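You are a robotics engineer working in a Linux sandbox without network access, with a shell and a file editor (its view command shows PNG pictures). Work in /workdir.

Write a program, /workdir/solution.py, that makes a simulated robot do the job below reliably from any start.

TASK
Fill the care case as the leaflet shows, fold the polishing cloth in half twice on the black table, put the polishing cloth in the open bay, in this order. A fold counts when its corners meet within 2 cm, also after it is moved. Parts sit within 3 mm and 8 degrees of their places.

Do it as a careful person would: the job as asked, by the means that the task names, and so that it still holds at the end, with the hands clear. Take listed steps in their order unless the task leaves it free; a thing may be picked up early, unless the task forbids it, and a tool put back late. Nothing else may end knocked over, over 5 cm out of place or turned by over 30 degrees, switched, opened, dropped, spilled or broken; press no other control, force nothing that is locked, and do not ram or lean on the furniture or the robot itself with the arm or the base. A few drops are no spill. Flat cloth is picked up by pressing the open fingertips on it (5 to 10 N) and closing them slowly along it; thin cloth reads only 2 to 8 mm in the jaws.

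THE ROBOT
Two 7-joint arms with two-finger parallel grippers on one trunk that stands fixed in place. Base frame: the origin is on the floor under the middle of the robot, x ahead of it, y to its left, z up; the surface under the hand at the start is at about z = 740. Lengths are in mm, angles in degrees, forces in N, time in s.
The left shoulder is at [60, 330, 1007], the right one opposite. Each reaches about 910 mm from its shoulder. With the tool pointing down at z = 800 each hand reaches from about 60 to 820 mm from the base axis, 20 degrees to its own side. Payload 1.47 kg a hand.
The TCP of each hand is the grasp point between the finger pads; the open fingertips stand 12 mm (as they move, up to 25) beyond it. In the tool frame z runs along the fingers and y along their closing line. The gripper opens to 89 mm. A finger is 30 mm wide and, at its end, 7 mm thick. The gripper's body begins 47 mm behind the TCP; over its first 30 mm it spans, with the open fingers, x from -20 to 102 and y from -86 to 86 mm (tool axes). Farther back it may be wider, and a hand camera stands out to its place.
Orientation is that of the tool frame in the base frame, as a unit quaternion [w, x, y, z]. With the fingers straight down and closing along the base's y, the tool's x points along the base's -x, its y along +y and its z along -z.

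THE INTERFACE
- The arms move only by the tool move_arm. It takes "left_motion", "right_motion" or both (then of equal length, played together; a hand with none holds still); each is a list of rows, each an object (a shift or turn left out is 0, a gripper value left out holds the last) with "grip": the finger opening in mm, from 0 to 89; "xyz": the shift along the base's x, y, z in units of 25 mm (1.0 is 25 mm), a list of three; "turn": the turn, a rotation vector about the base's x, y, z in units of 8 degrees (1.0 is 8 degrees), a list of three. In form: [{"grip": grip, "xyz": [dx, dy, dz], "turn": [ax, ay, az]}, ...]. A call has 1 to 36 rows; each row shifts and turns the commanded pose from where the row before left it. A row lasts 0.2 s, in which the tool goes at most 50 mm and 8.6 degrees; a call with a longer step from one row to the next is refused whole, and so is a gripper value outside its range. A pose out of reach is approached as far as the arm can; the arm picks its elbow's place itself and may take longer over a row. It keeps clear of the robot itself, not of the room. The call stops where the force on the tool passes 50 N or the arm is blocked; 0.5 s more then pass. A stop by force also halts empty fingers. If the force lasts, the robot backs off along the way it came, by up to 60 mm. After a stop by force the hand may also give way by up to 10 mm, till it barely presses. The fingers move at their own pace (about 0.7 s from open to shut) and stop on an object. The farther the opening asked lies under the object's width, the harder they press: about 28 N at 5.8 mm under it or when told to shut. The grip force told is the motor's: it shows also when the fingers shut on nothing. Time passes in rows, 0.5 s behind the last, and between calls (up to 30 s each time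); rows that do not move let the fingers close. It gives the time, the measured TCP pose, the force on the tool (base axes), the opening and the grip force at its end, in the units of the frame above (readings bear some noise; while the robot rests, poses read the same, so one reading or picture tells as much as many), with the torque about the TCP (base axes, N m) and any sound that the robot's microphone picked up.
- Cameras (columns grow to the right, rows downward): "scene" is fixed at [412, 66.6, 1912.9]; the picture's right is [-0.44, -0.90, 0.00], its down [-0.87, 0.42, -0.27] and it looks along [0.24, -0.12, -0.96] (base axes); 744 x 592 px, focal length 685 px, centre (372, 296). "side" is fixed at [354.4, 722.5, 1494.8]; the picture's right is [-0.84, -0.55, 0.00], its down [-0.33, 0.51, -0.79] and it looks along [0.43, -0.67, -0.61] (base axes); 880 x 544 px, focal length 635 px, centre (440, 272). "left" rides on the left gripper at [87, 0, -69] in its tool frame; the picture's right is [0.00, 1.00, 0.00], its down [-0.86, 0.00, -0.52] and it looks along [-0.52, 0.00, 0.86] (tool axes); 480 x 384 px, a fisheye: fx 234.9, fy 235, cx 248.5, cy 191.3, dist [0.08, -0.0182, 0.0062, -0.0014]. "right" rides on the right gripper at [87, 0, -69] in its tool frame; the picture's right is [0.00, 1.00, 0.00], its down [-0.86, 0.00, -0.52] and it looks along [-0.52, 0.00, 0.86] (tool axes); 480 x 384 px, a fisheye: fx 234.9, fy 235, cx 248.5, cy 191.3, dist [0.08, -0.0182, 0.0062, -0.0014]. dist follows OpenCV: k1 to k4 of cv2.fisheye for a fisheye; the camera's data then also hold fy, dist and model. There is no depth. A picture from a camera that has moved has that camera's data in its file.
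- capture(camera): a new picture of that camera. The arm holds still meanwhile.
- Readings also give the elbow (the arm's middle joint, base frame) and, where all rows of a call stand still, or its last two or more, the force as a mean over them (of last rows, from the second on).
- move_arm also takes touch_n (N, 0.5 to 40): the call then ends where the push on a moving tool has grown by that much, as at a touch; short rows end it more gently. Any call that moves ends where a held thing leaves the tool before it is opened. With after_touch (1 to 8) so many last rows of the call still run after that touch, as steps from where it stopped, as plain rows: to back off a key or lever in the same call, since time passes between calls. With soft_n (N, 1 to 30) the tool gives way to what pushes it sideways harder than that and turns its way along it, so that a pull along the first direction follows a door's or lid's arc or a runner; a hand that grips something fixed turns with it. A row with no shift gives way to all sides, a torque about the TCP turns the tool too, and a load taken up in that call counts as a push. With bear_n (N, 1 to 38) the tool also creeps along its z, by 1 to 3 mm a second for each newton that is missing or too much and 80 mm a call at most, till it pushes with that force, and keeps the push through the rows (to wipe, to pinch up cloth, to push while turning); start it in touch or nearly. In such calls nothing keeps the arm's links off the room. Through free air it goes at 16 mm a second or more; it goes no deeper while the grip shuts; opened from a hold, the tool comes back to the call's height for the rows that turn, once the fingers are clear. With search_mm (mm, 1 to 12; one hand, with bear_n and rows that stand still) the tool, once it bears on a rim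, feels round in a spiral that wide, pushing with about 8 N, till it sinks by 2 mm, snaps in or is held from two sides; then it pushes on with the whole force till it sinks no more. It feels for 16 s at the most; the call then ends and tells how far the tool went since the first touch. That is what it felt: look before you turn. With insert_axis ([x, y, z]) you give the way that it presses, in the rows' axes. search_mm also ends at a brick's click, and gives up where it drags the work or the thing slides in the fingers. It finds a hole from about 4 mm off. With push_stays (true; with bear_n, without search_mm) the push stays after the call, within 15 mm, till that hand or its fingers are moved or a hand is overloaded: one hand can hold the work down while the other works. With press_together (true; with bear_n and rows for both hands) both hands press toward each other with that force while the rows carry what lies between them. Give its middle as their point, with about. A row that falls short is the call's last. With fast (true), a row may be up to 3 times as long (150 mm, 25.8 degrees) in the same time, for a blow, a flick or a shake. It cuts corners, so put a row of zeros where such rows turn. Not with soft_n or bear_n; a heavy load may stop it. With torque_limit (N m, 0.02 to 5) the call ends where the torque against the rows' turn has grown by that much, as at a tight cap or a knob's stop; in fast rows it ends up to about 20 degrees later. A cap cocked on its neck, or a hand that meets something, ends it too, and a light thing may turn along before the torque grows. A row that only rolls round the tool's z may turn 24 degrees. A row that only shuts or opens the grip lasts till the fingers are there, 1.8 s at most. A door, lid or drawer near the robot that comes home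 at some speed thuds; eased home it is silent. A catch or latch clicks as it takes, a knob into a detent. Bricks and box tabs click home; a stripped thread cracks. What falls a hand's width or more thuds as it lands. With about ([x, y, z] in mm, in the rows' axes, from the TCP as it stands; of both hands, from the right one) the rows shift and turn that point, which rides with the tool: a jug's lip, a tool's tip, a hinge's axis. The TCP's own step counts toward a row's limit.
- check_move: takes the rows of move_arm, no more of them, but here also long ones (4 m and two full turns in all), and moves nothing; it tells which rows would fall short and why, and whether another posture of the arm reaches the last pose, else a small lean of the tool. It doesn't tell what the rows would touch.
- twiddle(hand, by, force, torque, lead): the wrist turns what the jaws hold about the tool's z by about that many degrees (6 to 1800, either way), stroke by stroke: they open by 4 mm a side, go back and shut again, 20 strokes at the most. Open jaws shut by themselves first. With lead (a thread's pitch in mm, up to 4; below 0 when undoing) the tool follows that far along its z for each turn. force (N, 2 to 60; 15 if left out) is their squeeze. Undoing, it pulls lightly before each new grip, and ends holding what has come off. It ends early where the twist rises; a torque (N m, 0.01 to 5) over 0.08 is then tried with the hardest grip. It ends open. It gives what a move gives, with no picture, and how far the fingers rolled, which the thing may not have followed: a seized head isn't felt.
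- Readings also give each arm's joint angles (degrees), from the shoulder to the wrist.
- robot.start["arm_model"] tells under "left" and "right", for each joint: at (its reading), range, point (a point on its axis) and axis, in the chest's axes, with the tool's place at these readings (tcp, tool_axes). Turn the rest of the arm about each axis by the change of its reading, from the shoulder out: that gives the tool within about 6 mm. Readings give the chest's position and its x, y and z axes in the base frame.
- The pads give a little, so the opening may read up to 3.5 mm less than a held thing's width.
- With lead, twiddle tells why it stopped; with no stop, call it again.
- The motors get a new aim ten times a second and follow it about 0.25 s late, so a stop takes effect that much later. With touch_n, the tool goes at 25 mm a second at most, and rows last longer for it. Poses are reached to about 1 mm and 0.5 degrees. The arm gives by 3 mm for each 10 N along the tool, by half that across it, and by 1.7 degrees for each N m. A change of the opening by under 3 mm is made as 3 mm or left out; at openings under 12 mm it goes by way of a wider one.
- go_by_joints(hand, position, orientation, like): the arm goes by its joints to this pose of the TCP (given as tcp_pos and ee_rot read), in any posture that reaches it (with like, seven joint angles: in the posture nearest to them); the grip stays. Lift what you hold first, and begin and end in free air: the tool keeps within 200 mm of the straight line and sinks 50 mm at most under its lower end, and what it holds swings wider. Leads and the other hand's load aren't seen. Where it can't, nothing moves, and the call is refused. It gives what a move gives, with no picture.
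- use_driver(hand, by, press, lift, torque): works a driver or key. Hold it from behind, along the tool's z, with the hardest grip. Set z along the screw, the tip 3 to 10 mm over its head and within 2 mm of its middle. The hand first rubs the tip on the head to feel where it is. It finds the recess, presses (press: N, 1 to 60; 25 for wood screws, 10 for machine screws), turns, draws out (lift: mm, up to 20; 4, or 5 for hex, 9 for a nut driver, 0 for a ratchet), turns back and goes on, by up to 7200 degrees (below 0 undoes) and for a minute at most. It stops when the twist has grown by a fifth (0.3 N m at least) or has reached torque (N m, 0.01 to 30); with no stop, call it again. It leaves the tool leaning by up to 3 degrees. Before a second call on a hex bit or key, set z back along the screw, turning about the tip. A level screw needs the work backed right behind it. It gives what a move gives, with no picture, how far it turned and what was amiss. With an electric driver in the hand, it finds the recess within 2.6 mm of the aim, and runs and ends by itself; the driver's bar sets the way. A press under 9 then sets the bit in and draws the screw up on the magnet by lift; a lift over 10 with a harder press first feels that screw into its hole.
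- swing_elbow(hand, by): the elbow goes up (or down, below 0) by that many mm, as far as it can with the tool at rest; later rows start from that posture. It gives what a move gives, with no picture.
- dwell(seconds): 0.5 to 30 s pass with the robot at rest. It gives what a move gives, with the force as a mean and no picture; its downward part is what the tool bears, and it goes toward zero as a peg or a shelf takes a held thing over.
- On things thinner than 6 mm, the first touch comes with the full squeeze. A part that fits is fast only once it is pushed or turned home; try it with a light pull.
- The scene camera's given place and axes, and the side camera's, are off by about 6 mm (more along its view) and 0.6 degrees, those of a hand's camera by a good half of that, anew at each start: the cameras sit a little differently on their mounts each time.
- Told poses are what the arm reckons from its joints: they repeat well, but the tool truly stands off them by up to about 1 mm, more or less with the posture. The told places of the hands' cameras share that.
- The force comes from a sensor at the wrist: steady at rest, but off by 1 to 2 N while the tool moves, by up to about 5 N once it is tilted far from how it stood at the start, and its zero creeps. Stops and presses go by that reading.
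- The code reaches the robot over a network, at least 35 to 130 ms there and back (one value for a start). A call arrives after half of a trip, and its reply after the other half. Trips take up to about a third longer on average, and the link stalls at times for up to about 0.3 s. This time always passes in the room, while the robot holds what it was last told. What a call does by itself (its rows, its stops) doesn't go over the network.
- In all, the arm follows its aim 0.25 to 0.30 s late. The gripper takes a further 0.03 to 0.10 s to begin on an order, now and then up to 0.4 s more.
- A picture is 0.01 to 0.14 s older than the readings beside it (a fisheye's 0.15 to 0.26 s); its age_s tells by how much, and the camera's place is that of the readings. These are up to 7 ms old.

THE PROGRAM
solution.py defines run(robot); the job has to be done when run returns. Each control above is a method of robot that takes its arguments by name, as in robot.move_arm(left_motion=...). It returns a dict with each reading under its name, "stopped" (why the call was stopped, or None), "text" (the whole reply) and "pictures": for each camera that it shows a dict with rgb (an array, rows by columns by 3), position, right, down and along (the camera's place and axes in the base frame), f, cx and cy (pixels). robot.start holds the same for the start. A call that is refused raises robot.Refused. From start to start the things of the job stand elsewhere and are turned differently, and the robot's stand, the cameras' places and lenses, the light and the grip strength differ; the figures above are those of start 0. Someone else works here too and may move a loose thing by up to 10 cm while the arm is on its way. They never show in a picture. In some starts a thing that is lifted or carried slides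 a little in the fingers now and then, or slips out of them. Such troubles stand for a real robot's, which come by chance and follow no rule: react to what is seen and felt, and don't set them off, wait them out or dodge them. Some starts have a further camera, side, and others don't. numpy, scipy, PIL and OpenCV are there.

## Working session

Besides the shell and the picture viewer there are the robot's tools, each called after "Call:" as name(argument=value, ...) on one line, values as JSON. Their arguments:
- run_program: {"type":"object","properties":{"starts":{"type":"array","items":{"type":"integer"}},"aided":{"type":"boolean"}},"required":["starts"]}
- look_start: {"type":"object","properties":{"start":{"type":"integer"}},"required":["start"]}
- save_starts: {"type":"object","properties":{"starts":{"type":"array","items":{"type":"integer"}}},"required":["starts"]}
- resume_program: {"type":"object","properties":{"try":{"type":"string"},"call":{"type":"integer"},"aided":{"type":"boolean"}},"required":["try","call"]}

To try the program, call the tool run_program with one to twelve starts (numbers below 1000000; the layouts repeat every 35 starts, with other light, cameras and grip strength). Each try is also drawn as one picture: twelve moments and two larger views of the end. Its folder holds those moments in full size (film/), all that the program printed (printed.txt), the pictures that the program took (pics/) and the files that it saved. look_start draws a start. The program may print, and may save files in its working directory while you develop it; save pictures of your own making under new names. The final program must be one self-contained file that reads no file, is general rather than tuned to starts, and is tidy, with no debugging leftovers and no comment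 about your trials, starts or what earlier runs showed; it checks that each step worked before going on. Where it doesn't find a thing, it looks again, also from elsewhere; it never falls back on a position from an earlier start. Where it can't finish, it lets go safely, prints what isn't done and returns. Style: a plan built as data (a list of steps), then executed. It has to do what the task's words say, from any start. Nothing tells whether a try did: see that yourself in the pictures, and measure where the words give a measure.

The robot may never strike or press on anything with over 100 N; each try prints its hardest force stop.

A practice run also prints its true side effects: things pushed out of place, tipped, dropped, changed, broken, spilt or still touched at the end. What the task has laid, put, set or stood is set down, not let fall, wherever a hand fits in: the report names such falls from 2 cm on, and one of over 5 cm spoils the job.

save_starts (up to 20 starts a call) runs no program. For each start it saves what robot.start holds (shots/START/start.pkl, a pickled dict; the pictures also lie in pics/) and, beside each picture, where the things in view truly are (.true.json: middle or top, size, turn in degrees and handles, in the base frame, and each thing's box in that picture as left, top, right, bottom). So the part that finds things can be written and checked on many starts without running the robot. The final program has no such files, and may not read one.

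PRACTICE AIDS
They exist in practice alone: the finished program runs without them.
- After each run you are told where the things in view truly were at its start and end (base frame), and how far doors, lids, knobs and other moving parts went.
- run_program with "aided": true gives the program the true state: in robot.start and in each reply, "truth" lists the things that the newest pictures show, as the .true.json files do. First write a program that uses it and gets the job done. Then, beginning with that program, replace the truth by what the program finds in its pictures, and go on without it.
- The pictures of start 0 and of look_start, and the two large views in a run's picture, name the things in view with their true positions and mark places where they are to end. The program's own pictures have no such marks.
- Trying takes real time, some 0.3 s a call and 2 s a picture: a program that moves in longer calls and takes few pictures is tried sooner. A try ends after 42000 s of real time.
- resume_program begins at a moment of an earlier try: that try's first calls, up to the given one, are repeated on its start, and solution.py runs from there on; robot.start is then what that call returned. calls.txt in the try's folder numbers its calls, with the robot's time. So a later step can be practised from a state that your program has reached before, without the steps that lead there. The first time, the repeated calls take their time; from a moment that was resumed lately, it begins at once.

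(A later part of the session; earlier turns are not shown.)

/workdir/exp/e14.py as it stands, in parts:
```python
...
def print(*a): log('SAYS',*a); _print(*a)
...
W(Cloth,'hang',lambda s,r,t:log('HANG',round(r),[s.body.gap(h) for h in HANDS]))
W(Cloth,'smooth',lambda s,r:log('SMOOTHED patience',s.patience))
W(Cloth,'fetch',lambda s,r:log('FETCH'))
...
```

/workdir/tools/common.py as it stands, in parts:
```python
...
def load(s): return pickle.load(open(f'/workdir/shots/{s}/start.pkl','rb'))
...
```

```bash
cd /workdir; grep -v '^  ' runs/026_start210/log.txt | head -50; echo; grep -n -A22 '^LANDINGS' runs/026_start207/log.txt | cut -c1-260 | head -60
```

```text
CASE [761.1, -395.2] 158.4 near 446.7
DID find the parts t35 r89
MEASURE wash bottle right True [470.3, 212.8, 789.0] tilt 0
TOOK wash bottle right -16 True 33.3
SINK 0.4
PRESS 3.3 lean 16
PRESS 3.0 lean 16
PRESS 3.3 lean 16
DID seat the wash bottle t115 r317
MEASURE wash bottle right True [777.7, -541.5, 797.0] tilt 0
TOOK wash bottle right -16 True 33.3
SINK -0.3
PRESS 3.4 lean 16
PRESS 3.2 lean 16
PRESS 3.4 lean 16
DID seat the wash bottle t189 r526
MEASURE wash bottle right True [778.2, -542.0, 797.0] tilt 0
TOOK wash bottle right -16 True 32.8
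SINK -0.6
PRESS 3.2 lean 16
PRESS 3.4 lean 16
PRESS 3.4 lean 16
DID seat the wash bottle t266 r759
MEASURE wash bottle right True [776.9, -541.2, 797.0] tilt 0
TOOK wash bottle right -16 True 32.8
SINK 0.1
PRESS 3.6 lean 16
PRESS 3.4 lean 16
PRESS 3.6 lean 16
DID seat the wash bottle t339 r983
MEASURE wash bottle right True [777.4, -542.0, 797.0] tilt 0
TOOK wash bottle right -16 True 33.3
SINK -0.1
PRESS 3.4 lean 16
PRESS 3.5 lean 16
PRESS 3.5 lean 16
DID seat the wash bottle t412 r1183
MEASURE wash bottle right True [778.0, -542.0, 797.0] tilt 0
TOOK wash bottle right -16 True 32.8
SINK -0.1
PRESS 3.3 lean 16
PRESS 3.5 lean 16
PRESS 3.5 lean 16
DID seat the wash bottle t486 r1400
MEASURE wash bottle right True [778.1, -540.7, 797.0] tilt 0
TOOK wash bottle right -16 True 33.3
SINK -0.6
PRESS 3.3 lean 16
PRESS 3.5 lean 16
PRESS 3.3 lean 16

432:LANDINGS [(90.0, -180, 137, [14, 15]), (-90.0, -180, -43, [14, 15])]
433-LEAN 32 ['right']
434-LEAN 32 ['right']
435-  [756.8 r2890] clamp r [415.6,49.2,887.9] y90 l12 F[-0.2,0.0,-0.3] g88.7 J[-73,-19,120,121,11,42,-48] 
436-  [758.7 r2894] clamp r [390.2,49.4,782.4] y90 l32 F[0.4,-0.2,-0.3] g88.7 J[-63,-38,122,137,12,8,-32] 
437-  [761.2 r2906] work r [398.5,49.0,775.6] y90 l32 F[0.4,-0.2,-0.4] g57.2 J[-66,-39,125,136,12,7,-33] 
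438-  [763.7 r2930] work r [375.8,49.7,769.7] y90 l32 F[2.1,-0.2,4.7] g5.1 J[-61,-40,124,138,13,7,-30] 
439-CLAMP (0, 32) {'right': ([49, 90], 5.1)}
440-  [766.5 r2963] stow r [471.4,49.6,905.5] y90 l12 F[-0.1,-0.1,-0.7] g4.4 J[-86,-24,126,111,14,46,-55] 
441-  [772.8 r3036] stow r [783.3,-300.7,960.6] y137 l20 F[0.0,-0.2,-0.4] g4.4 J[-162,-50,140,57,48,73,-156] 
442-  [776.7 r3083] stow r [694.8,-396.8,786.7] y137 l19 F[0.4,0.2,0.4] g4.4 J[-176,-41,163,95,42,42,-176] right hand out of reach, approached as far as the arm can: row 16 (row 16: joint 1, 7 at its end (1 is at the shoulder); short by 10.0 mm and 1.0 degrees
443-SAYS put the cloth in the bay: an arm fell short of its aim
444-  [778.0 r3093] let_go r [694.9,-396.7,786.7] y137 l19 F[0.3,0.0,-0.1] g44.5 J[-176,-41,163,95,42,42,-176] 
445-  [779.4 r3100] rise l [330.1,570.0,980.3] y30 l0 F[0.1,-0.1,0.1] g25.6 J[-9,-25,-29,136,-12,67,0] r [695.4,-396.2,888.1] y137 l19 F[0.0,-0.2,-0.2] g44.5 J[-162,-35,143,91,45,57,-173] 
446-DID put the cloth in the bay t779 r3100
447-  [780.7 r3103] rise r [695.4,-396.1,922.7] y137 l19 F[0.1,-0.2,-0.4] g44.5 J[-161,-33,141,89,43,61,-171] 
448-  [786.2 r3113] park r [329.9,-568.2,980.2] y-30 l0 F[-0.2,0.2,-0.3] g44.5 J[-158,39,128,134,-31,74,16] 
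449-  pic 54 scene overlook
450-  [793.8 r3130] look_from r [708.4,-402.1,1132.2] y-6 l15 F[-0.3,0.0,-0.3] g88.3 J[3,28,-16,58,8,80,-4] 
451-  pic 55 right survey
452-SEEN 1 [170, 129, 158, 133] whole [170, 129, 158, 133] D -2 0.26 pic 55 t794 r3132
453-SAYS slide the folded cloth to the edge: the folded cloth is out of reach
454-  [797.5 r3140] park r [330.4,-570.9,979.9] y-30 l0 F[-0.2,0.1,-0.1] g88.3 J[-8,-25,-29,136,-13,66,-1] 
```

```bash
cd /workdir; grep -n -m1 -B12 -A16 '^PRESS' runs/026_start210/log.txt | cut -c1-300; echo; grep -n -m1 -B6 -A3 '^PRESS' runs/026_start216/log.txt | cut -c1-250; echo;  grep -n -B60 '^LANDINGS' runs/026_start207/log.txt | cut -c1-200 | tail -62
```

```text
35-  [68.8 r174] trim r [772.2,-541.2,849.9] y-7 l16 F[0.0,0.4,-1.0] g32.8 J[-28,53,17,65,-14,49,-4] 
36-  [69.9 r178] trim r [771.0,-540.6,849.3] y-7 l16 F[-0.3,0.3,-0.7] g32.8 J[-28,52,17,65,-14,48,-4] 
37-  [72.3 r187] lower r [771.5,-541.4,815.9] y-7 l16 F[-0.6,-0.4,-0.1] g32.8 J[-27,55,16,66,-14,45,-4] stopped in row 8 (right hand): the force on the tool changed by as much as was asked; the commanded pose now lies on the row's line, as far along as the tool got
38-SINK 0.4
39-  [73.4 r191] release r [770.8,-540.5,816.2] y-7 l16 F[-0.4,0.3,-0.4] g38.7 J[-27,55,16,67,-14,45,-4] 
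40-  [75.2 r195] release r [770.9,-540.2,899.3] y-7 l16 F[-0.2,0.2,-0.6] g38.7 J[-27,49,17,62,-12,54,-5] 
41-  [77.2 r199] fly r [658.8,-472.6,916.8] y-13 l15 F[-0.1,0.5,-0.1] g88.4 J[-29,21,18,104,-10,41,6] 
42-  pic 12 right check_case
43-  [79.7 r206] fly r [785.4,-543.4,899.6] y-6 l16 F[-0.3,0.3,-0.2] g0.0 J[-25,54,16,53,-12,58,-6] 
44-  [82.0 r213] press_on r [786.3,-543.8,876.8] y-6 l16 F[-0.4,0.6,0.9] g0.0 J[-25,55,15,56,-12,54,-6] stopped in row 7 (right hand): the force on the tool changed by as much as was asked; the commanded pose now lies on the row's line, as far along as the tool got
45-  [87.5 r231] press_on r [786.4,-543.6,876.6] y-6 l16 F[-0.9,0.8,3.7] g0.0 J[-25,55,15,55,-11,55,-6] 
46-  [88.6 r234] press_on r [786.0,-543.5,901.0] y-6 l16 F[-0.2,0.1,-0.1] g0.0 J[-25,54,15,53,-11,58,-6] 
47:PRESS 3.3 lean 16
48-  [90.5 r239] fly r [659.7,-474.0,914.9] y-13 l15 F[-0.3,0.3,-0.4] g88.9 J[-27,21,16,104,-8,41,5] 
49-  pic 13 right check_case
50-  [92.9 r246] fly r [785.4,-543.5,897.2] y-7 l16 F[-0.3,0.5,-0.2] g0.0 J[-24,54,14,53,-10,58,-7] 
51-  [95.2 r253] press_on r [786.7,-543.3,876.5] y-7 l16 F[-0.8,0.4,0.7] g0.0 J[-24,55,14,55,-10,55,-7] stopped in row 7 (right hand): the force on the tool changed by as much as was asked; the commanded pose now lies on the row's line, as far along as the tool got
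52-  [100.7 r271] press_on r [787.6,-543.5,876.6] y-7 l16 F[-0.9,0.6,4.0] g0.0 J[-24,55,14,55,-10,55,-7] 
53-  [101.8 r275] press_on r [786.1,-543.4,901.4] y-7 l16 F[-0.2,0.2,0.2] g0.0 J[-24,54,14,53,-9,58,-7] 
54-PRESS 3.0 lean 16
55-  [103.8 r280] fly r [660.2,-474.1,914.8] y-14 l15 F[-0.1,0.2,-0.4] g88.9 J[-26,21,13,103,-7,41,5] 
56-  pic 14 right check_case
57-  [106.2 r287] fly r [786.2,-543.9,897.1] y-6 l16 F[-0.3,0.5,-0.2] g0.0 J[-23,54,12,53,-9,58,-7] 
58-  [108.4 r294] press_on r [787.5,-543.8,876.8] y-7 l16 F[-0.4,0.5,0.7] g0.0 J[-23,55,12,55,-9,55,-7] stopped in row 7 (right hand): the force on the tool changed by as much as was asked; the commanded pose now lies on the row's line, as far along as the tool got
59-  [113.9 r314] press_on r [787.9,-543.8,876.8] y-7 l16 F[-1.0,0.7,4.1] g0.0 J[-23,55,12,55,-8,55,-7] 
60-  [115.0 r317] press_on r [787.1,-543.6,901.4] y-6 l16 F[-0.1,0.2,-0.7] g0.0 J[-23,54,12,52,-8,58,-7] 
61-PRESS 3.3 lean 16
62-DID seat the wash bottle t115 r317
63-  [117.9 r325] fly r [774.5,-539.9,893.0] y33 l12 F[-0.3,0.2,-0.5] g88.9 J[-24,55,16,52,-15,63,-44] 

38-  [79.0 r213] release r [658.7,-543.6,898.6] y-13 l16 F[-0.6,0.0,0.1] g39.1 J[-43,27,26,100,-15,40,2] 
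39-  [80.9 r218] fly r [528.2,-513.6,916.0] y-22 l15 F[-0.4,0.0,0.2] g88.7 J[-49,1,27,130,-1,34,1] 
40-  pic 12 right check_case
41-  [83.3 r224] fly r [672.8,-546.2,899.3] y-13 l16 F[-0.6,0.3,0.1] g0.0 J[-42,30,26,96,-17,42,3] 
42-  [85.4 r229] press_on r [674.0,-546.2,871.8] y-13 l16 F[-1.9,0.2,6.0] g0.0 J[-41,32,25,97,-18,38,4] 
43-  [86.7 r233] press_on r [673.1,-546.1,903.2] y-13 l16 F[-0.6,0.0,0.1] g0.0 J[-42,30,26,96,-16,42,2] 
44:PRESS -1.7 lean 16
45-DID seat the wash bottle t87 r233
46-  [95.5 r257] fly r [722.0,12.3,848.2] y-10 l11 F[-0.4,0.5,0.0] g88.7 J[16,60,25,52,-25,62,47] 
47-  pic 13 right measure

372-  pic 47 right survey
373-SEEN 2 [295, 156, 292, 155] whole [295, 156, 292, 155] D 3 0.5 pic 47 t652 r2344
374-  [655.8 r2352] approach r [567.3,2.3,777.5] y90 l0 F[-0.3,0.0,-0.1] g88.7 J[40,40,-8,93,7,48,-61] 
375-  [656.8 r2356] approach r [567.4,1.8,757.2] y90 l0 F[-0.2,0.0,-0.1] g88.7 J[39,42,-7,93,7,46,-61] 
376-  [657.9 r2361] trim r [568.0,2.8,758.4] y90 l0 F[-0.2,0.0,-0.2] g88.7 J[39,42,-7,94,7,45,-61] 
377-  [661.1 r2397] slide r [519.9,0.5,753.9] y90 l1 F[1.6,0.1,3.7] g89.7 J[42,35,-7,106,6,39,-58] 
378-  [662.6 r2405] rise r [517.5,0.2,824.7] y90 l0 F[-0.3,0.1,-0.3] g88.7 J[42,28,-7,104,5,48,-57] 
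379-SLID (2,)
380-  [664.1 r2408] rise r [517.3,0.0,902.2] y90 l0 F[-0.3,0.0,-0.2] g88.7 J[42,21,-7,100,3,59,-56] 
381-  [667.0 r2415] look_from r [463.6,-37.9,1071.7] y36 l15 F[0.1,-0.1,-0.1] g88.7 J[44,-8,-8,114,-2,60,1] 
382-  pic 48 right survey
383-SEEN 2 [292, 155, 290, 156] whole [292, 155, 290, 156] D 0 0.5 pic 48 t667 r2416
384-OVERHANGS [[-17, 85], [281, 73], [275, -85], [-19, -73]] near 390.7
385-OVERHANGS [[-17, 85], [281, 73], [275, -85], [-19, -73]] near 390.8
386-LEAN 32 ['left', 'right']
387-LEAN 32 ['right']
388-  [672.3 r2431] clamp l [415.1,66.2,889.0] y90 l12 F[0.2,-0.2,0.4] g88.7 J[9,-5,30,139,-8,37,135] r [416.3,-53.8,885.5] y-90 l12 F[0.0,0.1,-0.2] g88.7 J[34,-3,6,137,-13,37,140] 
389-  [676.5 r2440] clamp l [388.8,67.0,783.6] y90 l32 F[0.2,-0.6,0.0] g88.7 J[-59,-29,114,156,14,-5,138] r [390.4,-53.8,780.5] y-90 l32 F[0.2,0.1,-0.3] g88.7 J[-60,-31,116,154,19,-4,135] 
390-  [679.1 r2454] work l [397.5,67.1,777.2] y90 l32 F[0.1,-0.1,0.2] g56.8 J[-64,-29,118,155,14,-6,137] r [398.5,-53.5,774.0] y-90 l32 F[0.4,-0.2,-0.4] g56.4 J[-65,-31,120,152,18,-5,134] 
391-  [681.6 r2476] work l [373.6,67.0,769.0] y90 l32 F[0.1,-0.3,0.2] g2.5 J[-60,-30,118,158,16,-8,139] r [374.9,-52.5,767.0] y-90 l32 F[1.7,-0.1,3.0] g2.9 J[-60,-32,120,155,21,-6,137] 
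392-CLAMP (0, 32) {'left': ([66, 90], 2.5), 'right': ([-54, -90], 2.9)}
393-  [684.0 r2506] quarter l [305.7,67.0,771.6] y90 l20 F[0.2,-0.2,0.2] g2.5 J[-38,-20,101,161,19,6,137] r [306.7,-53.2,768.1] y-90 l20 F[0.4,0.0,-0.2] g2.9 J[-43,-23,107,158,23,7,135] 
394-  [687.2 r2541] quarter l [437.0,66.7,899.3] y90 l3 F[0.5,-0.1,0.1] g2.5 J[-43,8,79,127,-12,50,134] r [438.1,-53.1,896.0] y-90 l3 F[-0.3,-0.1,-0.3] g2.9 J[-68,-13,103,126,14,50,116] 
395-  pic 49 right far_end
396-FAR [[594.4, 61.9], [582.3, -94.4]] [439, -54, 874]
397-  [691.2 r2588] quarter l [570.3,44.1,778.1] y85 l20 F[0.3,-0.5,0.3] g2.5 J[-2,60,46,72,-29,80,127] r [560.4,-75.2,775.2] y-95 l20 F[-0.4,0.4,1.6] g2.9 J[-126,-56,135,79,42,82,97] 
398-  [692.3 r2597] unclamp l [570.4,44.2,777.2] y85 l20 F[0.4,-0.1,0.4] g25.6 J[-2,60,46,72,-29,80,127] r [560.4,-75.3,774.0] y-95 l20 F[-0.7,0.0,-0.2] g25.6 J[-126,-56,135,79,42,82,97] 
399-  [693.8 r2606] unclamp l [594.2,44.9,825.3] y85 l20 F[0.4,0.1,0.0] g25.6 J[0,62,48,60,-29,89,125] r [585.3,-75.8,822.7] y-95 l20 F[-0.6,0.2,-0.5] g25.6 J[-131,-56,135,69,40,90,99] 
400-  [695.2 r2610] rise l [594.0,44.2,889.0] y85 l20 F[0.3,0.1,0.3] g25.6 J[3,58,48,54,-26,97,125] r [584.7,-75.8,885.4] y-95 l20 F[-0.7,0.1,-0.2] g25.6 J[-131,-52,132,64,39,97,101] 
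401-DID fold the cloth again t695 r2610
402-  [696.5 r2612] rise l [594.1,44.6,924.3] y85 l19 F[0.4,0.2,0.3] g25.6 J[4,56,47,50,-25,100,124] 
403-  [700.3 r2619] park l [328.0,571.2,980.8] y30 l0 F[0.1,0.1,0.3] g25.6 J[-139,60,121,132,-48,90,31] 
404-  [705.8 r2631] rise r [584.8,-75.9,901.1] y-95 l20 F[-0.6,0.1,-0.3] g25.6 J[-132,-52,132,62,38,99,101] 
405-  [710.7 r2640] look_from r [459.7,-53.5,955.0] y35 l15 F[0.2,-0.3,-0.2] g88.7 J[-104,8,139,130,-8,41,6] 
406-  pic 50 right survey
407-SEEN 4 [131, 157, 148, 158] whole [131, 157, 148, 158] D 1 0.24 pic 50 t711 r2642
408-  [715.0 r2649] approach r [520.5,-18.8,780.0] y-54 l0 F[-0.2,-0.1,-0.2] g88.7 J[-112,-38,142,106,31,47,68] 
409-  [716.3 r2655] approach r [521.1,-18.5,758.8] y-54 l0 F[-0.1,-0.1,0.2] g88.7 J[-113,-40,143,106,33,45,66] 
410-  [717.4 r2665] trim r [520.5,-17.7,761.1] y-54 l0 F[-0.2,0.0,-0.1] g88.7 J[-112,-40,143,106,33,45,67] 
411-  [725.0 r2763] slide r [501.2,-0.2,755.5] y-220 l0 F[-0.1,0.9,3.5] g89.1 J[-134,-33,170,109,9,38,-109] 
412-  [726.5 r2771] rise r [501.1,-0.8,828.0] y140 l0 F[-0.1,0.2,-0.3] g88.7 J[-119,-27,153,108,16,48,-114] 
413-SLID (4,)
414-  [728.0 r2775] rise r [500.9,-1.1,903.7] y140 l0 F[-0.2,0.1,-0.2] g88.7 J[-113,-22,146,104,14,59,-113] 
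415-  [732.0 r2783] look_from r [448.4,-40.5,955.4] y36 l15 F[0.1,-0.2,-0.2] g88.7 J[-100,8,138,130,-9,41,7] 
416-  pic 51 right survey
417-SEEN 4 [145, 160, 131, 156] whole [145, 160, 131, 156] D 0 0.24 pic 51 t732 r2784
418-  [736.1 r2792] approach r [500.2,0.8,779.9] y-35 l0 F[-0.2,0.2,-0.1] g88.7 J[-109,-37,142,108,31,46,51] 
419-  [737.2 r2797] approach r [500.0,1.6,759.7] y-35 l0 F[-0.5,0.1,0.4] g88.7 J[-110,-39,143,108,33,44,50] 
420-  [738.3 r2807] trim r [501.7,2.7,760.7] y-35 l0 F[-0.5,0.1,0.1] g88.7 J[-110,-39,143,107,33,44,50] 
421-  [741.7 r2844] slide r [441.2,0.4,755.7] y-45 l0 F[1.2,0.4,3.1] g89.1 J[-99,-34,139,119,36,39,62] 
422-  [743.2 r2855] rise r [439.1,-0.4,828.2] y-45 l0 F[-0.3,0.0,-0.2] g88.7 J[-92,-25,130,119,26,47,68] 
423-SLID (4,)
424-  [744.7 r2859] rise r [439.0,-0.4,903.2] y-45 l0 F[-0.2,0.1,-0.2] g88.7 J[-87,-17,124,115,17,56,74] 
425-  [748.3 r2866] look_from r [389.6,-43.6,956.3] y41 l15 F[0.1,-0.1,-0.1] g88.7 J[-85,25,129,138,-28,45,22] 
426-  pic 52 right survey
427-SEEN 4 [146, 161, 133, 154] whole [146, 161, 133, 154] D 0 0.24 pic 52 t748 r2868
428-OVERHANGS [[-17, 84], [132, 76], [114, -83], [-21, -74]] near 390.3
429-OVERHANGS [[-17, 84], [132, 76], [114, -83], [-21, -74]] near 390.3
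430-  [751.7 r2876] fly r [532.5,-331.9,916.2] y-0 l15 F[0.0,0.2,-0.2] g88.7 J[-102,21,103,135,-34,40,24] 
431-  pic 53 right check_case
432:LANDINGS [(90.0, -180, 137, [14, 15]), (-90.0, -180, -43, [14, 15])]
```

View /workdir/runs/026_start207/film.png

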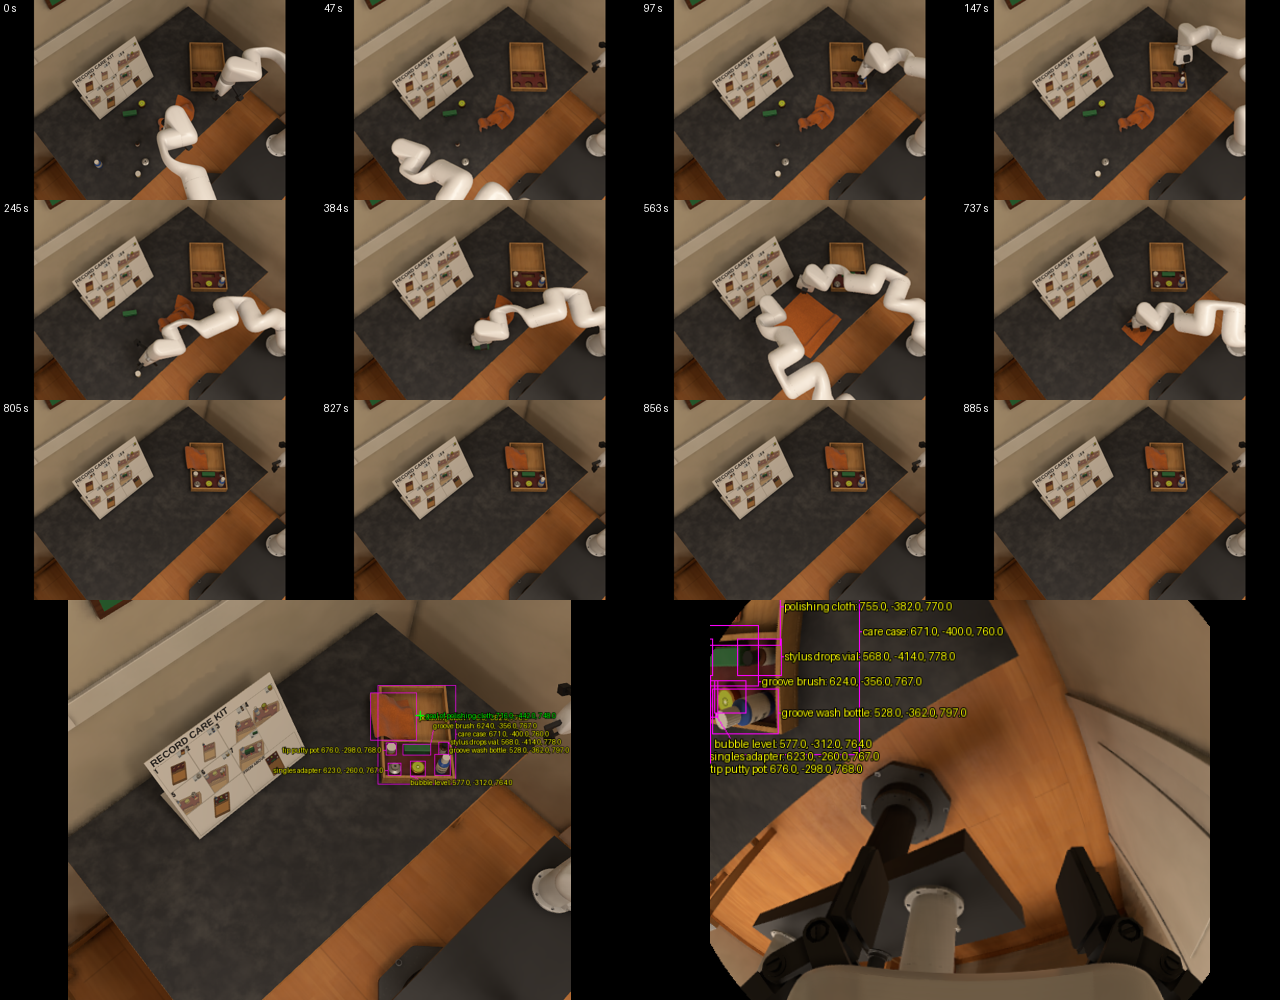

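```bash
cd /workdir; for d in runs/024_* runs/025_* runs/026_*; do l=$(grep -E '^\s+\[[0-9.]+ r[0-9]+\] stow ' $d/log.txt | head -3 | grep -o ' y[-0-9]* l[0-9]*\| J\[[^]]*\]' | tr -d '\n'); c=$(grep -B12 -E '^\s+\[[0-9.]+ r[0-9]+\] stow ' $d/log.txt | grep ' clamp ' | head -1| grep -o ' J\[[^]]*\]'); [ -n "$l" ] && echo "${d#runs/} pre$c |$l"; done; python - <<'E'
import pickle,glob
s=pickle.load(open(sorted(glob.glob('/workdir/shots/*/start.pkl'))[0],'rb'))
print(s['arm_model']['right']['range'])
E
for n in 205 206 207 208 209 210 211 212 213 214 215 216; do echo "$n: $(grep -h '^SINK' runs/026_start$n/log.txt | awk '{printf "%s ",$2}'|cut -c1-80)"; done
```

```text
024_start140 pre J[56,6,-19,127,-9,38,134] | y-90 l12 J[73,16,-41,116,5,43,120] y-111 l41 J[11,63,-38,48,37,36,92] y-111 l20 J[34,48,-39,98,40,28,87]
024_start143 pre J[-32,-42,84,133,43,52,116] | y-90 l12 J[-43,-24,92,128,21,45,126] y-92 l20 J[-37,19,45,107,-24,42,111] y-92 l20 J[-23,7,20,152,-58,2,145]
024_start145 pre J[-76,23,129,147,-39,47,-9] | y90 l12 J[-76,17,124,140,-33,46,-20] y47 l20 J[-45,31,54,94,-46,59,-23] y47 l21 J[-35,26,48,129,-67,38,17]
024_start147 pre J[-46,-25,86,135,27,41,112] | y-90 l12 J[-65,-25,98,125,26,44,109] y-83 l25 J[-161,-61,129,47,53,63,64] y-83 l20 J[-141,-40,135,114,66,30,33]
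024_start149 pre J[41,9,0,123,-12,39,-40] | y90 l12 J[37,15,0,112,-10,44,-46] y91 l20 J[4,51,-9,50,10,60,-95] y91 l21 J[7,26,-5,125,15,9,-104]
024_start150 pre J[38,8,2,123,-13,40,-40] | y90 l12 J[35,14,2,112,-11,44,-46] y130 l35 J[2,54,4,52,13,42,-133] y130 l20 J[-12,42,7,93,18,32,-151]
024_start152 pre J[5,-11,42,143,-2,37,-42] | y90 l12 J[-51,26,97,131,-45,53,-17] y83 l20 J[-46,60,73,68,-64,69,-66] y84 l20 J[-79,52,70,126,-85,40,-38]
024_start157 pre J[-35,21,84,128,-42,48,-15] | y90 l12 J[-26,24,73,119,-41,51,-22] y112 l20 J[-31,51,67,80,-52,60,-74] y112 l21 J[-60,39,62,132,-74,24,-52]
024_start158 pre J[-1,-12,47,143,0,37,-43] | y90 l12 J[-52,20,97,131,-39,49,-21] y35 l20 J[-65,30,72,104,-52,63,-10] y35 l20 J[-49,31,63,132,-70,49,30]
024_start167 pre J[-36,-10,77,136,2,37,130] | y-90 l12 J[-73,-11,109,126,5,40,123] y-98 l20 J[-32,51,50,63,-45,62,113] y-99 l21 J[-52,32,45,125,-66,21,144]
025_start170 pre J[3,-11,43,142,-2,38,-43] | y90 l12 J[-52,24,98,131,-44,52,-18] y111 l20 J[-56,66,86,73,-65,73,-95] y111 l20 J[-97,74,79,119,-80,53,-92]
025_start172 pre J[-94,-12,142,122,-3,41,141] | y-90 l12 J[-89,-22,129,112,12,46,126] y-43 l20 J[-163,-50,142,56,47,73,24] y-43 l20 J[-158,-45,134,101,66,54,-15]
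025_start173 pre J[-74,-6,127,129,-7,41,-31] | y90 l12 J[-88,-11,135,120,-1,44,-41] y96 l20 J[-134,-39,129,84,37,52,-108] y96 l20 J[-123,-23,141,137,57,10,-129]
025_start177 pre J[40,6,-2,127,-12,38,-43] | y90 l12 J[32,12,2,116,-10,42,-48] y20 l23 J[3,50,-23,53,0,64,-29] y20 l20 J[25,49,-24,84,-2,46,-9]
025_start178 pre J[36,15,30,116,-25,49,-9] | y90 l12 J[33,18,29,109,-24,51,-15] y88 l20 J[8,16,5,104,-10,41,-69] y88 l20 J[32,9,-18,150,-44,4,-30]
025_start181 pre J[-102,-4,156,128,-12,41,152] | y-90 l12 J[-69,-19,114,120,12,45,130] y-73 l20 J[-62,49,84,102,-57,59,109] y-73 l20 J[-94,45,76,146,-84,29,123]
025_start183 pre J[-1,18,54,118,-33,48,163] | y-90 l13 J[90,22,-49,111,11,46,128] y-71 l20 J[23,55,-40,50,42,66,62] y-71 l21 J[36,31,-33,119,59,23,28]
025_start190 pre J[42,15,4,114,-14,43,-35] | y90 l12 J[38,21,4,103,-13,48,-41] y3 l20 J[8,46,-23,57,-3,75,-11] y3 l20 J[25,55,-21,70,-3,60,10]
026_start205 pre J[-81,12,128,141,-28,42,-22] | y90 l12 J[-86,4,128,133,-17,42,-36] y112 l20 J[-53,54,67,75,-44,62,-102] y111 l20 J[-88,51,64,122,-58,32,-100]
026_start206 pre J[-13,23,67,120,-40,50,-13] | y90 l12 J[-10,27,62,110,-41,55,-19] y63 l20 J[-19,54,41,51,-46,68,-47] y63 l20 J[-29,35,38,114,-63,34,-9]
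026_start207 pre J[-73,-19,120,121,11,42,-48] | y90 l12 J[-86,-24,126,111,14,46,-55] y137 l20 J[-162,-50,140,57,48,73,-156] y137 l19 J[-176,-41,163,95,42,42,-176]
026_start208 pre J[-96,-5,150,128,-11,41,152] | y-90 l12 J[-70,-20,115,119,12,44,130] y-85 l20 J[-31,43,57,83,-46,56,118] y-85 l20 J[-44,26,48,135,-70,18,149]
026_start209 pre J[44,15,2,114,-13,43,-36] | y90 l12 J[38,21,4,103,-13,48,-41] y56 l25 J[7,52,-15,50,0,56,-56] y56 l20 J[29,36,-22,107,-5,24,-38]
026_start211 pre J[-80,-14,127,123,3,41,-43] | y90 l13 J[-92,-19,134,113,7,44,-50] y18 l25 J[-156,-61,123,51,32,67,-31] y18 l20 J[-138,-71,126,59,33,65,-15]
026_start212 pre J[42,15,3,114,-13,43,-36] | y90 l12 J[38,21,4,103,-13,48,-41] y109 l38 J[4,55,0,51,6,35,-109] y109 l15 J[-2,39,2,98,8,29,-116]
026_start213 pre J[24,17,43,116,-29,50,-6] | y90 l12 J[21,20,42,109,-30,53,-12] y88 l20 J[-5,18,20,103,-17,42,-64] y88 l20 J[14,9,-1,148,-53,6,-23]
026_start214 pre J[-34,-44,86,131,44,53,117] | y-90 l12 J[-47,-21,97,126,17,45,130] y-36 l20 J[-33,19,35,102,7,50,31] y-36 l20 J[-56,25,35,128,12,28,2]
026_start215 pre J[5,-1,55,133,-14,42,-20] | y90 l12 J[-2,6,57,126,-21,46,-22] y47 l20 J[-13,37,25,74,-34,62,-28] y47 l20 J[-2,30,20,114,-49,37,7]
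026_start216 pre J[-101,-4,155,128,-12,41,152] | y-90 l12 J[-68,-19,114,120,12,44,130] y-73 l20 J[-62,50,84,102,-57,59,108] y-72 l20 J[-94,45,76,146,-84,30,123]
[[-175.0, 175.0], [-116.0, 118.0], [-175.0, 175.0], [-3.0, 181.0], [-175.0, 175.0], [-95.0, 178.0], [-175.0, 175.0]]
205: -0.9 5.6 6.2 4.7 5.4 8.9 
206: -0.0 9.2 6.1 -0.1 6.0 9.1 
207: 0.5 7.9 11.6 0.3 3.3 8.9 
208: -1.0 9.8 6.7 0.0 5.7 9.1 
209: -0.1 9.6 9.1 -0.4 6.2 0.8 
210: 0.4 -0.3 -0.6 0.1 -0.1 -0.1 -0.6 -0.3 0.2 -0.9 -0.3 0.1 -0.4 0.1 0.3 0.0 -0.7 0.
211: 1.3 8.4 10.4 0.5 5.3 7.1 
212: 0.5 6.0 5.4 0.2 8.7 8.9 
213: -0.1 8.8 5.9 -0.9 9.1 9.1 
214: -0.4 5.8 5.6 0.0 5.6 8.8 
215: -1.0 8.2 6.8 0.3 5.6 11.1 8.8 
216: 0.4 5.2 5.8 0.1 5.3 1.6 
```

```bash
cd /workdir; for n in 205 206 207 208 209 211 212 213 214 215 216; do echo "== $n"; grep -E '^(SEEN|SMOOTHED|HANG|FETCH|DID (fold|put|draw)|SLID|SAYS|CLAMP|SHOVE|BUG)' runs/026_start$n/log.txt | grep -v 'out of reach' | sed -e 's/whole \[[^]]*\]//' -e 's/ pic .*//' -e 's/SMOOTHED patience/sm/' -e 's/SEEN //' -e 's/, /,/g' | cut -c1-70 | tr '\n' '|' | cut -c1-1500; echo; done
```

```text
== 205
SAYS seat the singles adapter: stopped in row 9 (left hand): the held |SAYS seat the singles adapter: the fingers closed without the singles |SAYS seat the singles adapter: stopped in row 1 (left hand): the held |SAYS seat the singles adapter: the fingers closed without the singles |1 [162,210,97,113]  D -54 0.2|HANG 132 [5.1,1.6]|1 [161,125,304,166]  D -20 0.37|HANG 167 [3.5,2.3]|1 [264,231,255,248]  D 61 0.64|HANG 128 [2.0,2.3]|1 [240,243,247,219]  D -40 0.65|HANG 153 [2.3,2.3]|1 [250,213,250,234]  D 0 0.59|HANG 143 [2.3,2.3]|1 [245,215,299,288]  D 8 0.76|1 [247,238,309,287]  D -2 0.81|sm 2|1 [267,244,311,288]  D 4 0.85|sm 2|1 [306,249,308,287]  D -20 0.9|sm 2|1 [313,245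,310,293]  D -22 0.92|sm 1|1 [315,250,313,293]  D -26 0.93|sm 2|1 [315,249,313,291]  D -27 0.93|sm 1|1 [316,246,314,294]  D -27 0.93|sm 0|HANG 292 [10.9,2.3]|1 [236,308,257,312]  D -1 0.85|1 [267,314,294,314]  D 6 0.97|sm 2|1 [293,313,290,315]  D 0 1.01|sm 2|DID fold the cloth t1118 r4880|2 [146,315,146,315]  D -4 0.51|SLID (2,)|2 [313,142,312,145]  D 1 0.5|SLID (2,)|2 [307,140,303,142]  D 5 0.5|CLAMP (0,32) {'left': ([58,90],2.7),'right': ([-62,-90],3.1)}|DID fold the cloth again t1183 r5231|4 [153,145,154,145]  D 3 0.25|SLID (4,)|4 [153,145,154,143]  D 4 0.25|SLID (4,)|4 [153,144,157,144]  D -1 0.25|CLAMP (0,32) {'right': ([-38,90],4.3)}|DID put the cloth in the bay t1260 r5653|4 [145,158,161,138]  D -6 0.27|SAYS All done.|

== 206
SAYS seat the singles adapter: stopped in row 4 (right hand): the held|SAYS seat the groove brush: stopped in row 4 (right hand): the held th|1 [14,264,126,270]  D -17 0.29|HANG 222 [2.5,2.5]|1 [290,287,259,288]  D 12 0.84|1 [299,288,276,290]  D -1 0.9|sm 2|1 [306,293,308,293]  D -1 0.96|sm 2|1 [314,295,311,285]  D 1 0.99|sm 2|1 [312,294,311,285]  D 2 0.99|sm 1|1 [313,295,312,284]  D 3 0.99|sm 0|HANG 226 [2.5,2.5]|1 [304,269,266,291]  D -7 0.87|1 [311,290,277,288]  D -21 0.93|sm 2|1 [315,293,306,291]  D -4 0.99|sm 2|1 [317,293,314,289]  D 1 1.0|sm 2|DID fold the cloth t824 r2961|2 [156,293,156,295]  D 1 0.5|SLID (2,)|2 [292,156,290,155]  D 2 0.5|SLID (2,)|2 [291,154,293,156]  D -3 0.5|CLAMP (0,32) {'left': ([64,90],2.9),'right': ([-56,-90],2.9)}|DID fold the cloth again t893 r3331|4 [143,155,143,156]  D 3 0.25|SLID (4,)|4 [140,157,145,155]  D 1 0.25|SLID (4,)|4 [141,155,144,154]  D -1 0.24|CLAMP (0,32) {'right': ([44,90],4.3)}|DID put the cloth in the bay t977 r3825|4 [201,178,140,183]  D 17 0.3|DID draw the cloth off the bay's walls t991 r3902|4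 [147,168,137,157]  D 6 0.27|SAYS All done.|

== 207
1 [141,264,136,141]  D -38 0.28|HANG 259 [2.5,2.5]|1 [255,290,228,292]  D -24 0.78|1 [255,294,235,290]  D -17 0.8|sm 2|1 [288,295,244,293]  D 2 0.86|sm 2|1 [307,293,290,291]  D 1 0.96|sm 2|1 [310,296,314,293]  D -12 1.0|sm 2|1 [315,295,313,293]  D -3 1.01|sm 2|DID fold the cloth t624 r2236|2 [158,297,154,298]  D -2 0.51|SLID (2,)|2 [295,156,292,155]  D 3 0.5|SLID (2,)|2 [292,155,290,156]  D 0 0.5|CLAMP (0,32) {'left': ([66,90],2.5),'right': ([-54,-90],2.9)}|DID fold the cloth again t695 r2610|4 [131,157,148,158]  D 1 0.24|SLID (4,)|4 [145,160,131,156]  D 0 0.24|SLID (4,)|4 [146,161,133,154]  D 0 0.24|CLAMP (0,32) {'right': ([49,90],5.1)}|SAYS put the cloth in the bay: an arm fell short of its aim|DID put the cloth in the bay t779 r3100|1 [170,129,158,133]  D -2 0.26|1 [168,130,160,135]  D -3 0.26|1 [169,131,157,134]  D -3 0.26|1 [168,131,160,136]  D -3 0.26|1 [168,130,160,133]  D -3 0.26|1 [168,130,158,136]  D -2 0.26|1 [168,132,158,136]  D -1 0.26|1 [169,129,160,135]  D -3 0.26|1 [168,129,158,136]  D -2 0.26|1 [168,131,161,132]  D -1 0.26|1 [168,130,160,134]  D -4 0.26|1 [168,130,161,135]  D -4 0.26|1 [168,131,158,133]  D -1 0.26|SAYS Not done: slide the folded cloth to the edge; put the cloth in th|

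== 208
1 [161,230,142,119]  D -36 0.24|HANG 128 [2.9,4.8]|1 [240,149,262,220]  D -71 0.43|HANG 132 [2.4,4.0]|1 [278,166,285,182]  D -20 0.55|HANG 279 [2.4,3.2]|1 [256,296,225,307]  D 16 0.78|1 [290,299,255,308]  D -11 0.92|sm 2|1 [291,301,269,313]  D -8 0.97|sm 2|1 [288,302,271,309]  D -1 0.96|sm 1|1 [290,298,275,315]  D -6 0.97|sm 2|1 [288,302,274,310]  D -2 0.96|sm 1|1 [291,299,275,315]  D -8 0.97|sm 0|HANG 260 [2.4,1.9]|1 [262,268,268,288]  D -16 0.79|1 [302,286,297,288]  D -16 0.94|sm 2|1 [310,289,311,292]  D -8 0.99|sm 2|1 [312,290,311,291]  D -1 1.0|sm 2|DID fold the cloth t840 r3817|2 [154,296,155,296]  D -4 0.5|SLID (2,)|2 [295,154,283,153]  D 6 0.49|SLID (2,)|2 [289,152,287,149]  D 2 0.49|SLID (2,)|2 [289,153,287,150]  D 0 0.49|CLAMP (0,32) {'left': ([72,90],2.4),'right': ([-48,-90],2.9)}|DID fold the cloth again t919 r4205|4 [143,153,144,157]  D 0 0.25|SLID (4,)|4 [145,155,144,152]  D -1 0.25|SLID (4,)|4 [139,155,146,156]  D -3 0.25|CLAMP (0,32) {'right': ([49,-90],4.8)}|DID put the cloth in the bay t998 r4679|4 [201,185,139,183]  D 10 0.3|DID draw the cloth off the bay's walls t1012 r4754|4 [145,167,138,153]  D 3 0.26|SAYS All done.|

== 209
1 [149,250,132,143]  D -30 0.26|SAYS spread the cloth: the fingers closed without the cloth|1 [169,247,139,138]  D -20 0.28|HANG 269 [2.2,2.2]|1 [272,289,271,293]  D -16 0.87|1 [310,293,296,292]  D -12 0.97|sm 2|1 [315,292,313,289]  D -13 1.0|sm 2|1 [314,295,315,295]  D -4 1.01|sm 2|DID fold the cloth t638 r2259|2 [157,298,157,296]  D -4 0.51|SLID (2,)|2 [293,157,295,154]  D 5 0.51|SLID (2,)|2 [290,155,300,148]  D -2 0.5|CLAMP (0,32) {'left': ([63,90],3.0),'right': ([-57,-90],3.0)}|DID fold the cloth again t709 r2635|4 [142,156,143,157]  D 4 0.25|SLID (4,)|4 [143,157,143,156]  D 2 0.25|SLID (4,)|4 [145,154,146,157]  D 0 0.25|CLAMP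 (0,32) {'right': ([44,90],4.4)}|DID put the cloth in the bay t792 r3145|4 [173,176,155,114]  D 29 0.27|DID draw the cloth off the bay's walls t807 r3225|4 [157,155,106,159]  D 26 0.25|SAYS All done.|

== 211
SAYS seat the bubble level: stopped in row 9 (left hand): the held thi|1 [21,266,128,264]  D -17 0.29|HANG 237 [2.4,2.4]|1 [299,294,306,293]  D -15 0.97|1 [315,292,312,290]  D -10 1.0|sm 2|1 [313,294,314,293]  D -6 1.0|sm 2|1 [313,294,313,294]  D -3 1.01|sm 1|DID fold the cloth t682 r2376|2 [156,297,157,294]  D -1 0.51|SLID (2,)|2 [293,156,293,155]  D 3 0.5|SLID (2,)|2 [289,153,295,154]  D 2 0.5|CLAMP (0,32) {'left': ([66,90],2.7),'right': ([-54,-90],2.7)}|DID fold the cloth again t752 r2743|4 [144,154,145,158]  D 1 0.25|SLID (4,)|4 [146,157,146,154]  D 0 0.25|SLID (4,)|4 [146,156,146,155]  D -3 0.25|CLAMP (0,32) {'right': ([43,90],4.4)}|DID put the cloth in the bay t836 r3248|4 [158,154,171,150]  D 12 0.29|DID draw the cloth off the bay's walls t849 r3315|4 [166,151,167,139]  D 3 0.29|SAYS All done.|

== 212
1 [55,222,112,269]  D -14 0.27|HANG 259 [2.3,2.3]|1 [254,284,239,291]  D -6 0.78|1 [264,285,242,291]  D 0 0.8|sm 2|1 [309,292,242,286]  D 23 0.87|sm 2|1 [313,294,245,293]  D 25 0.9|sm 1|1 [314,295,247,293]  D 24 0.91|sm 2|1 [313,291,250,293]  D 24 0.9|sm 2|1 [313,295,279,292]  D 4 0.95|sm 2|1 [312,292,311,293]  D -10 1.0|sm 2|1 [314,295,310,289]  D -11 1.0|sm 1|1 [315,294,312,293]  D -3 1.01|sm 2|DID fold the cloth t733 r2599|2 [156,299,153,297]  D -4 0.51|SLID (2,)|2 [295,157,296,153]  D 6 0.51|SLID (2,)|2 [293,156,304,157]  D -2 0.5|CLAMP (0,32) {'left': ([65,90],2.6),'right': ([-55,-90],2.6)}|DID fold the cloth again t801 r2985|4 [142,153,145,160]  D -2 0.25|SLID (4,)|4 [146,160,143,152]  D -3 0.25|SLID (4,)|4 [146,160,145,152]  D -3 0.25|CLAMP (0,32) {'right':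 ([44,90],5.3)}|DID put the cloth in the bay t880 r3449|4 [150,171,144,145]  D 1 0.27|SAYS All done.|

== 213
SAYS seat the singles adapter: stopped in row 5 (left hand): the held |1 [17,266,122,272]  D -19 0.3|HANG 217 [2.4,2.4]|1 [297,191,260,285]  D -71 0.75|1 [314,244,232,293]  D -66 0.83|sm 2|1 [315,265,267,291]  D -57 0.91|sm 2|1 [312,259,307,291]  D -39 0.94|sm 2|1 [314,295,307,287]  D -18 0.98|sm 2|1 [315,294,311,288]  D -7 1.0|sm 2|1 [317,295,314,287]  D -5 1.0|sm 1|1 [316,293,314,291]  D -8 1.0|sm 0|DID fold the cloth t738 r2556|2 [158,296,156,297]  D -6 0.51|SLID (2,)|2 [295,156,291,155]  D 4 0.5|SLID (2,)|2 [287,156,295,147]  D 1 0.5|CLAMP (1,32) {'right': ([40,90],2.4)}|DID fold the cloth again t800 r2911|4 [132,167,147,156]  D 5 0.27|SLID (4,)|4 [144,156,132,157]  D -2 0.24|SLID (4,)|4 [145,157,128,152]  D -1 0.24|CLAMP (0,32) {'right': ([128,90],8.4)}|DID put the cloth in the bay t872 r3369|4 [207,187,135,189]  D 7 0.3|DID draw the cloth off the bay's walls t885 r3431|4 [152,166,135,160]  D 2 0.27|SAYS All done.|

== 214
SAYS seat the singles adapter: stopped in row 14 (right hand): the hel|1 [24,266,125,267]  D -20 0.3|HANG 225 [2.4,2.8]|1 [276,280,264,290]  D -41 0.86|1 [292,287,292,290]  D -22 0.93|sm 2|1 [302,284,305,295]  D -21 0.97|sm 2|1 [312,290,309,291]  D -16 0.99|sm 2|1 [313,291,312,294]  D -12 1.0|sm 2|1 [315,293,312,294]  D -8 1.01|sm 2|1 [314,292,313,295]  D -7 1.01|sm 1|1 [315,292,313,295]  D -6 1.01|sm 0|DID fold the cloth t705 r2490|2 [156,298,154,298]  D -2 0.51|SLID (2,)|2 [293,156,294,155]  D 2 0.5|SLID (2,)|2 [290,155,290,147]  D 3 0.5|CLAMP (0,32) {'left': ([63,90],2.8),'right': ([-57,-90],2.8)}|DID fold the cloth again t775 r2863|4 [143,156,144,158]  D 1 0.25|SLID (4,)|4 [144,156,144,153]  D 1 0.25|SLID (4,)|4 [143,156,147,152]  D -3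 0.25|CLAMP (0,32) {'right': ([44,-90],4.4)}|DID put the cloth in the bay t858 r3387|4 [161,142,158,153]  D -7 0.27|SAYS All done.|

== 215
1 [136,229,134,135]  D -53 0.24|HANG 253 [2.3,4.0]|1 [249,293,214,277]  D -39 0.74|1 [260,289,224,283]  D -35 0.77|sm 2|1 [298,294,253,286]  D 7 0.9|sm 2|1 [303,293,312,287]  D -9 0.98|sm 2|1 [311,294,309,282]  D -10 0.99|sm 1|1 [309,293,309,282]  D -8 0.99|sm 0|HANG 263 [2.3,2.3]|1 [249,286,274,291]  D 8 0.84|1 [276,292,289,288]  D 5 0.91|sm 2|1 [302,289,299,296]  D -3 0.97|sm 2|1 [312,294,312,293]  D 0 1.0|sm 2|DID fold the cloth t884 r3312|2 [153,295,155,292]  D 2 0.5|SLID (2,)|2 [289,151,292,154]  D -1 0.49|SLID (2,)|2 [281,152,282,149]  D 3 0.48|CLAMP (0,32) {'left': ([65,90],2.9),'right': ([-55,-90],2.9)}|DID fold the cloth again t951 r3663|4 [146,155,148,158]  D 2 0.25|SLID (4,)|4 [147,159,146,154]  D 2 0.25|SLID (4,)|4 [148,156,148,155]  D 1 0.25|CLAMP (0,32) {'right': ([45,90],5.2)}|DID put the cloth in the bay t1031 r4144|4 [165,179,147,155]  D -14 0.29|DID draw the cloth off the bay's walls t1045 r4214|4 [155,167,144,156]  D 9 0.28|SAYS All done.|

== 216
1 [14,260,115,257]  D -6 0.26|HANG 225 [2.5,2.5]|1 [277,284,247,283]  D -7 0.83|1 [309,287,271,287]  D 4 0.91|sm 2|1 [308,297,313,287]  D -5 0.98|sm 2|1 [312,293,314,287]  D -4 0.98|sm 2|1 [312,295,315,289]  D -6 1.0|sm 2|DID fold the cloth t588 r2140|2 [157,296,156,295]  D -5 0.51|SLID (2,)|2 [296,156,294,156]  D 7 0.51|SLID (2,)|2 [290,154,286,150]  D 9 0.5|CLAMP (0,32) {'left': ([66,90],2.8),'right': ([-54,-90],2.8)}|DID fold the cloth again t658 r2511|4 [146,156,145,158]  D 2 0.25|SLID (4,)|4 [145,161,145,155]  D 1 0.25|SLID (4,)|4 [143,161,148,156]  D -3 0.25|CLAMP (0,32) {'right': ([44,-90],4.3)}|DID put the cloth in the bay t739 r3016|4 [147,169,147,160]  D -10 0.27|SAYS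 All done.|
```

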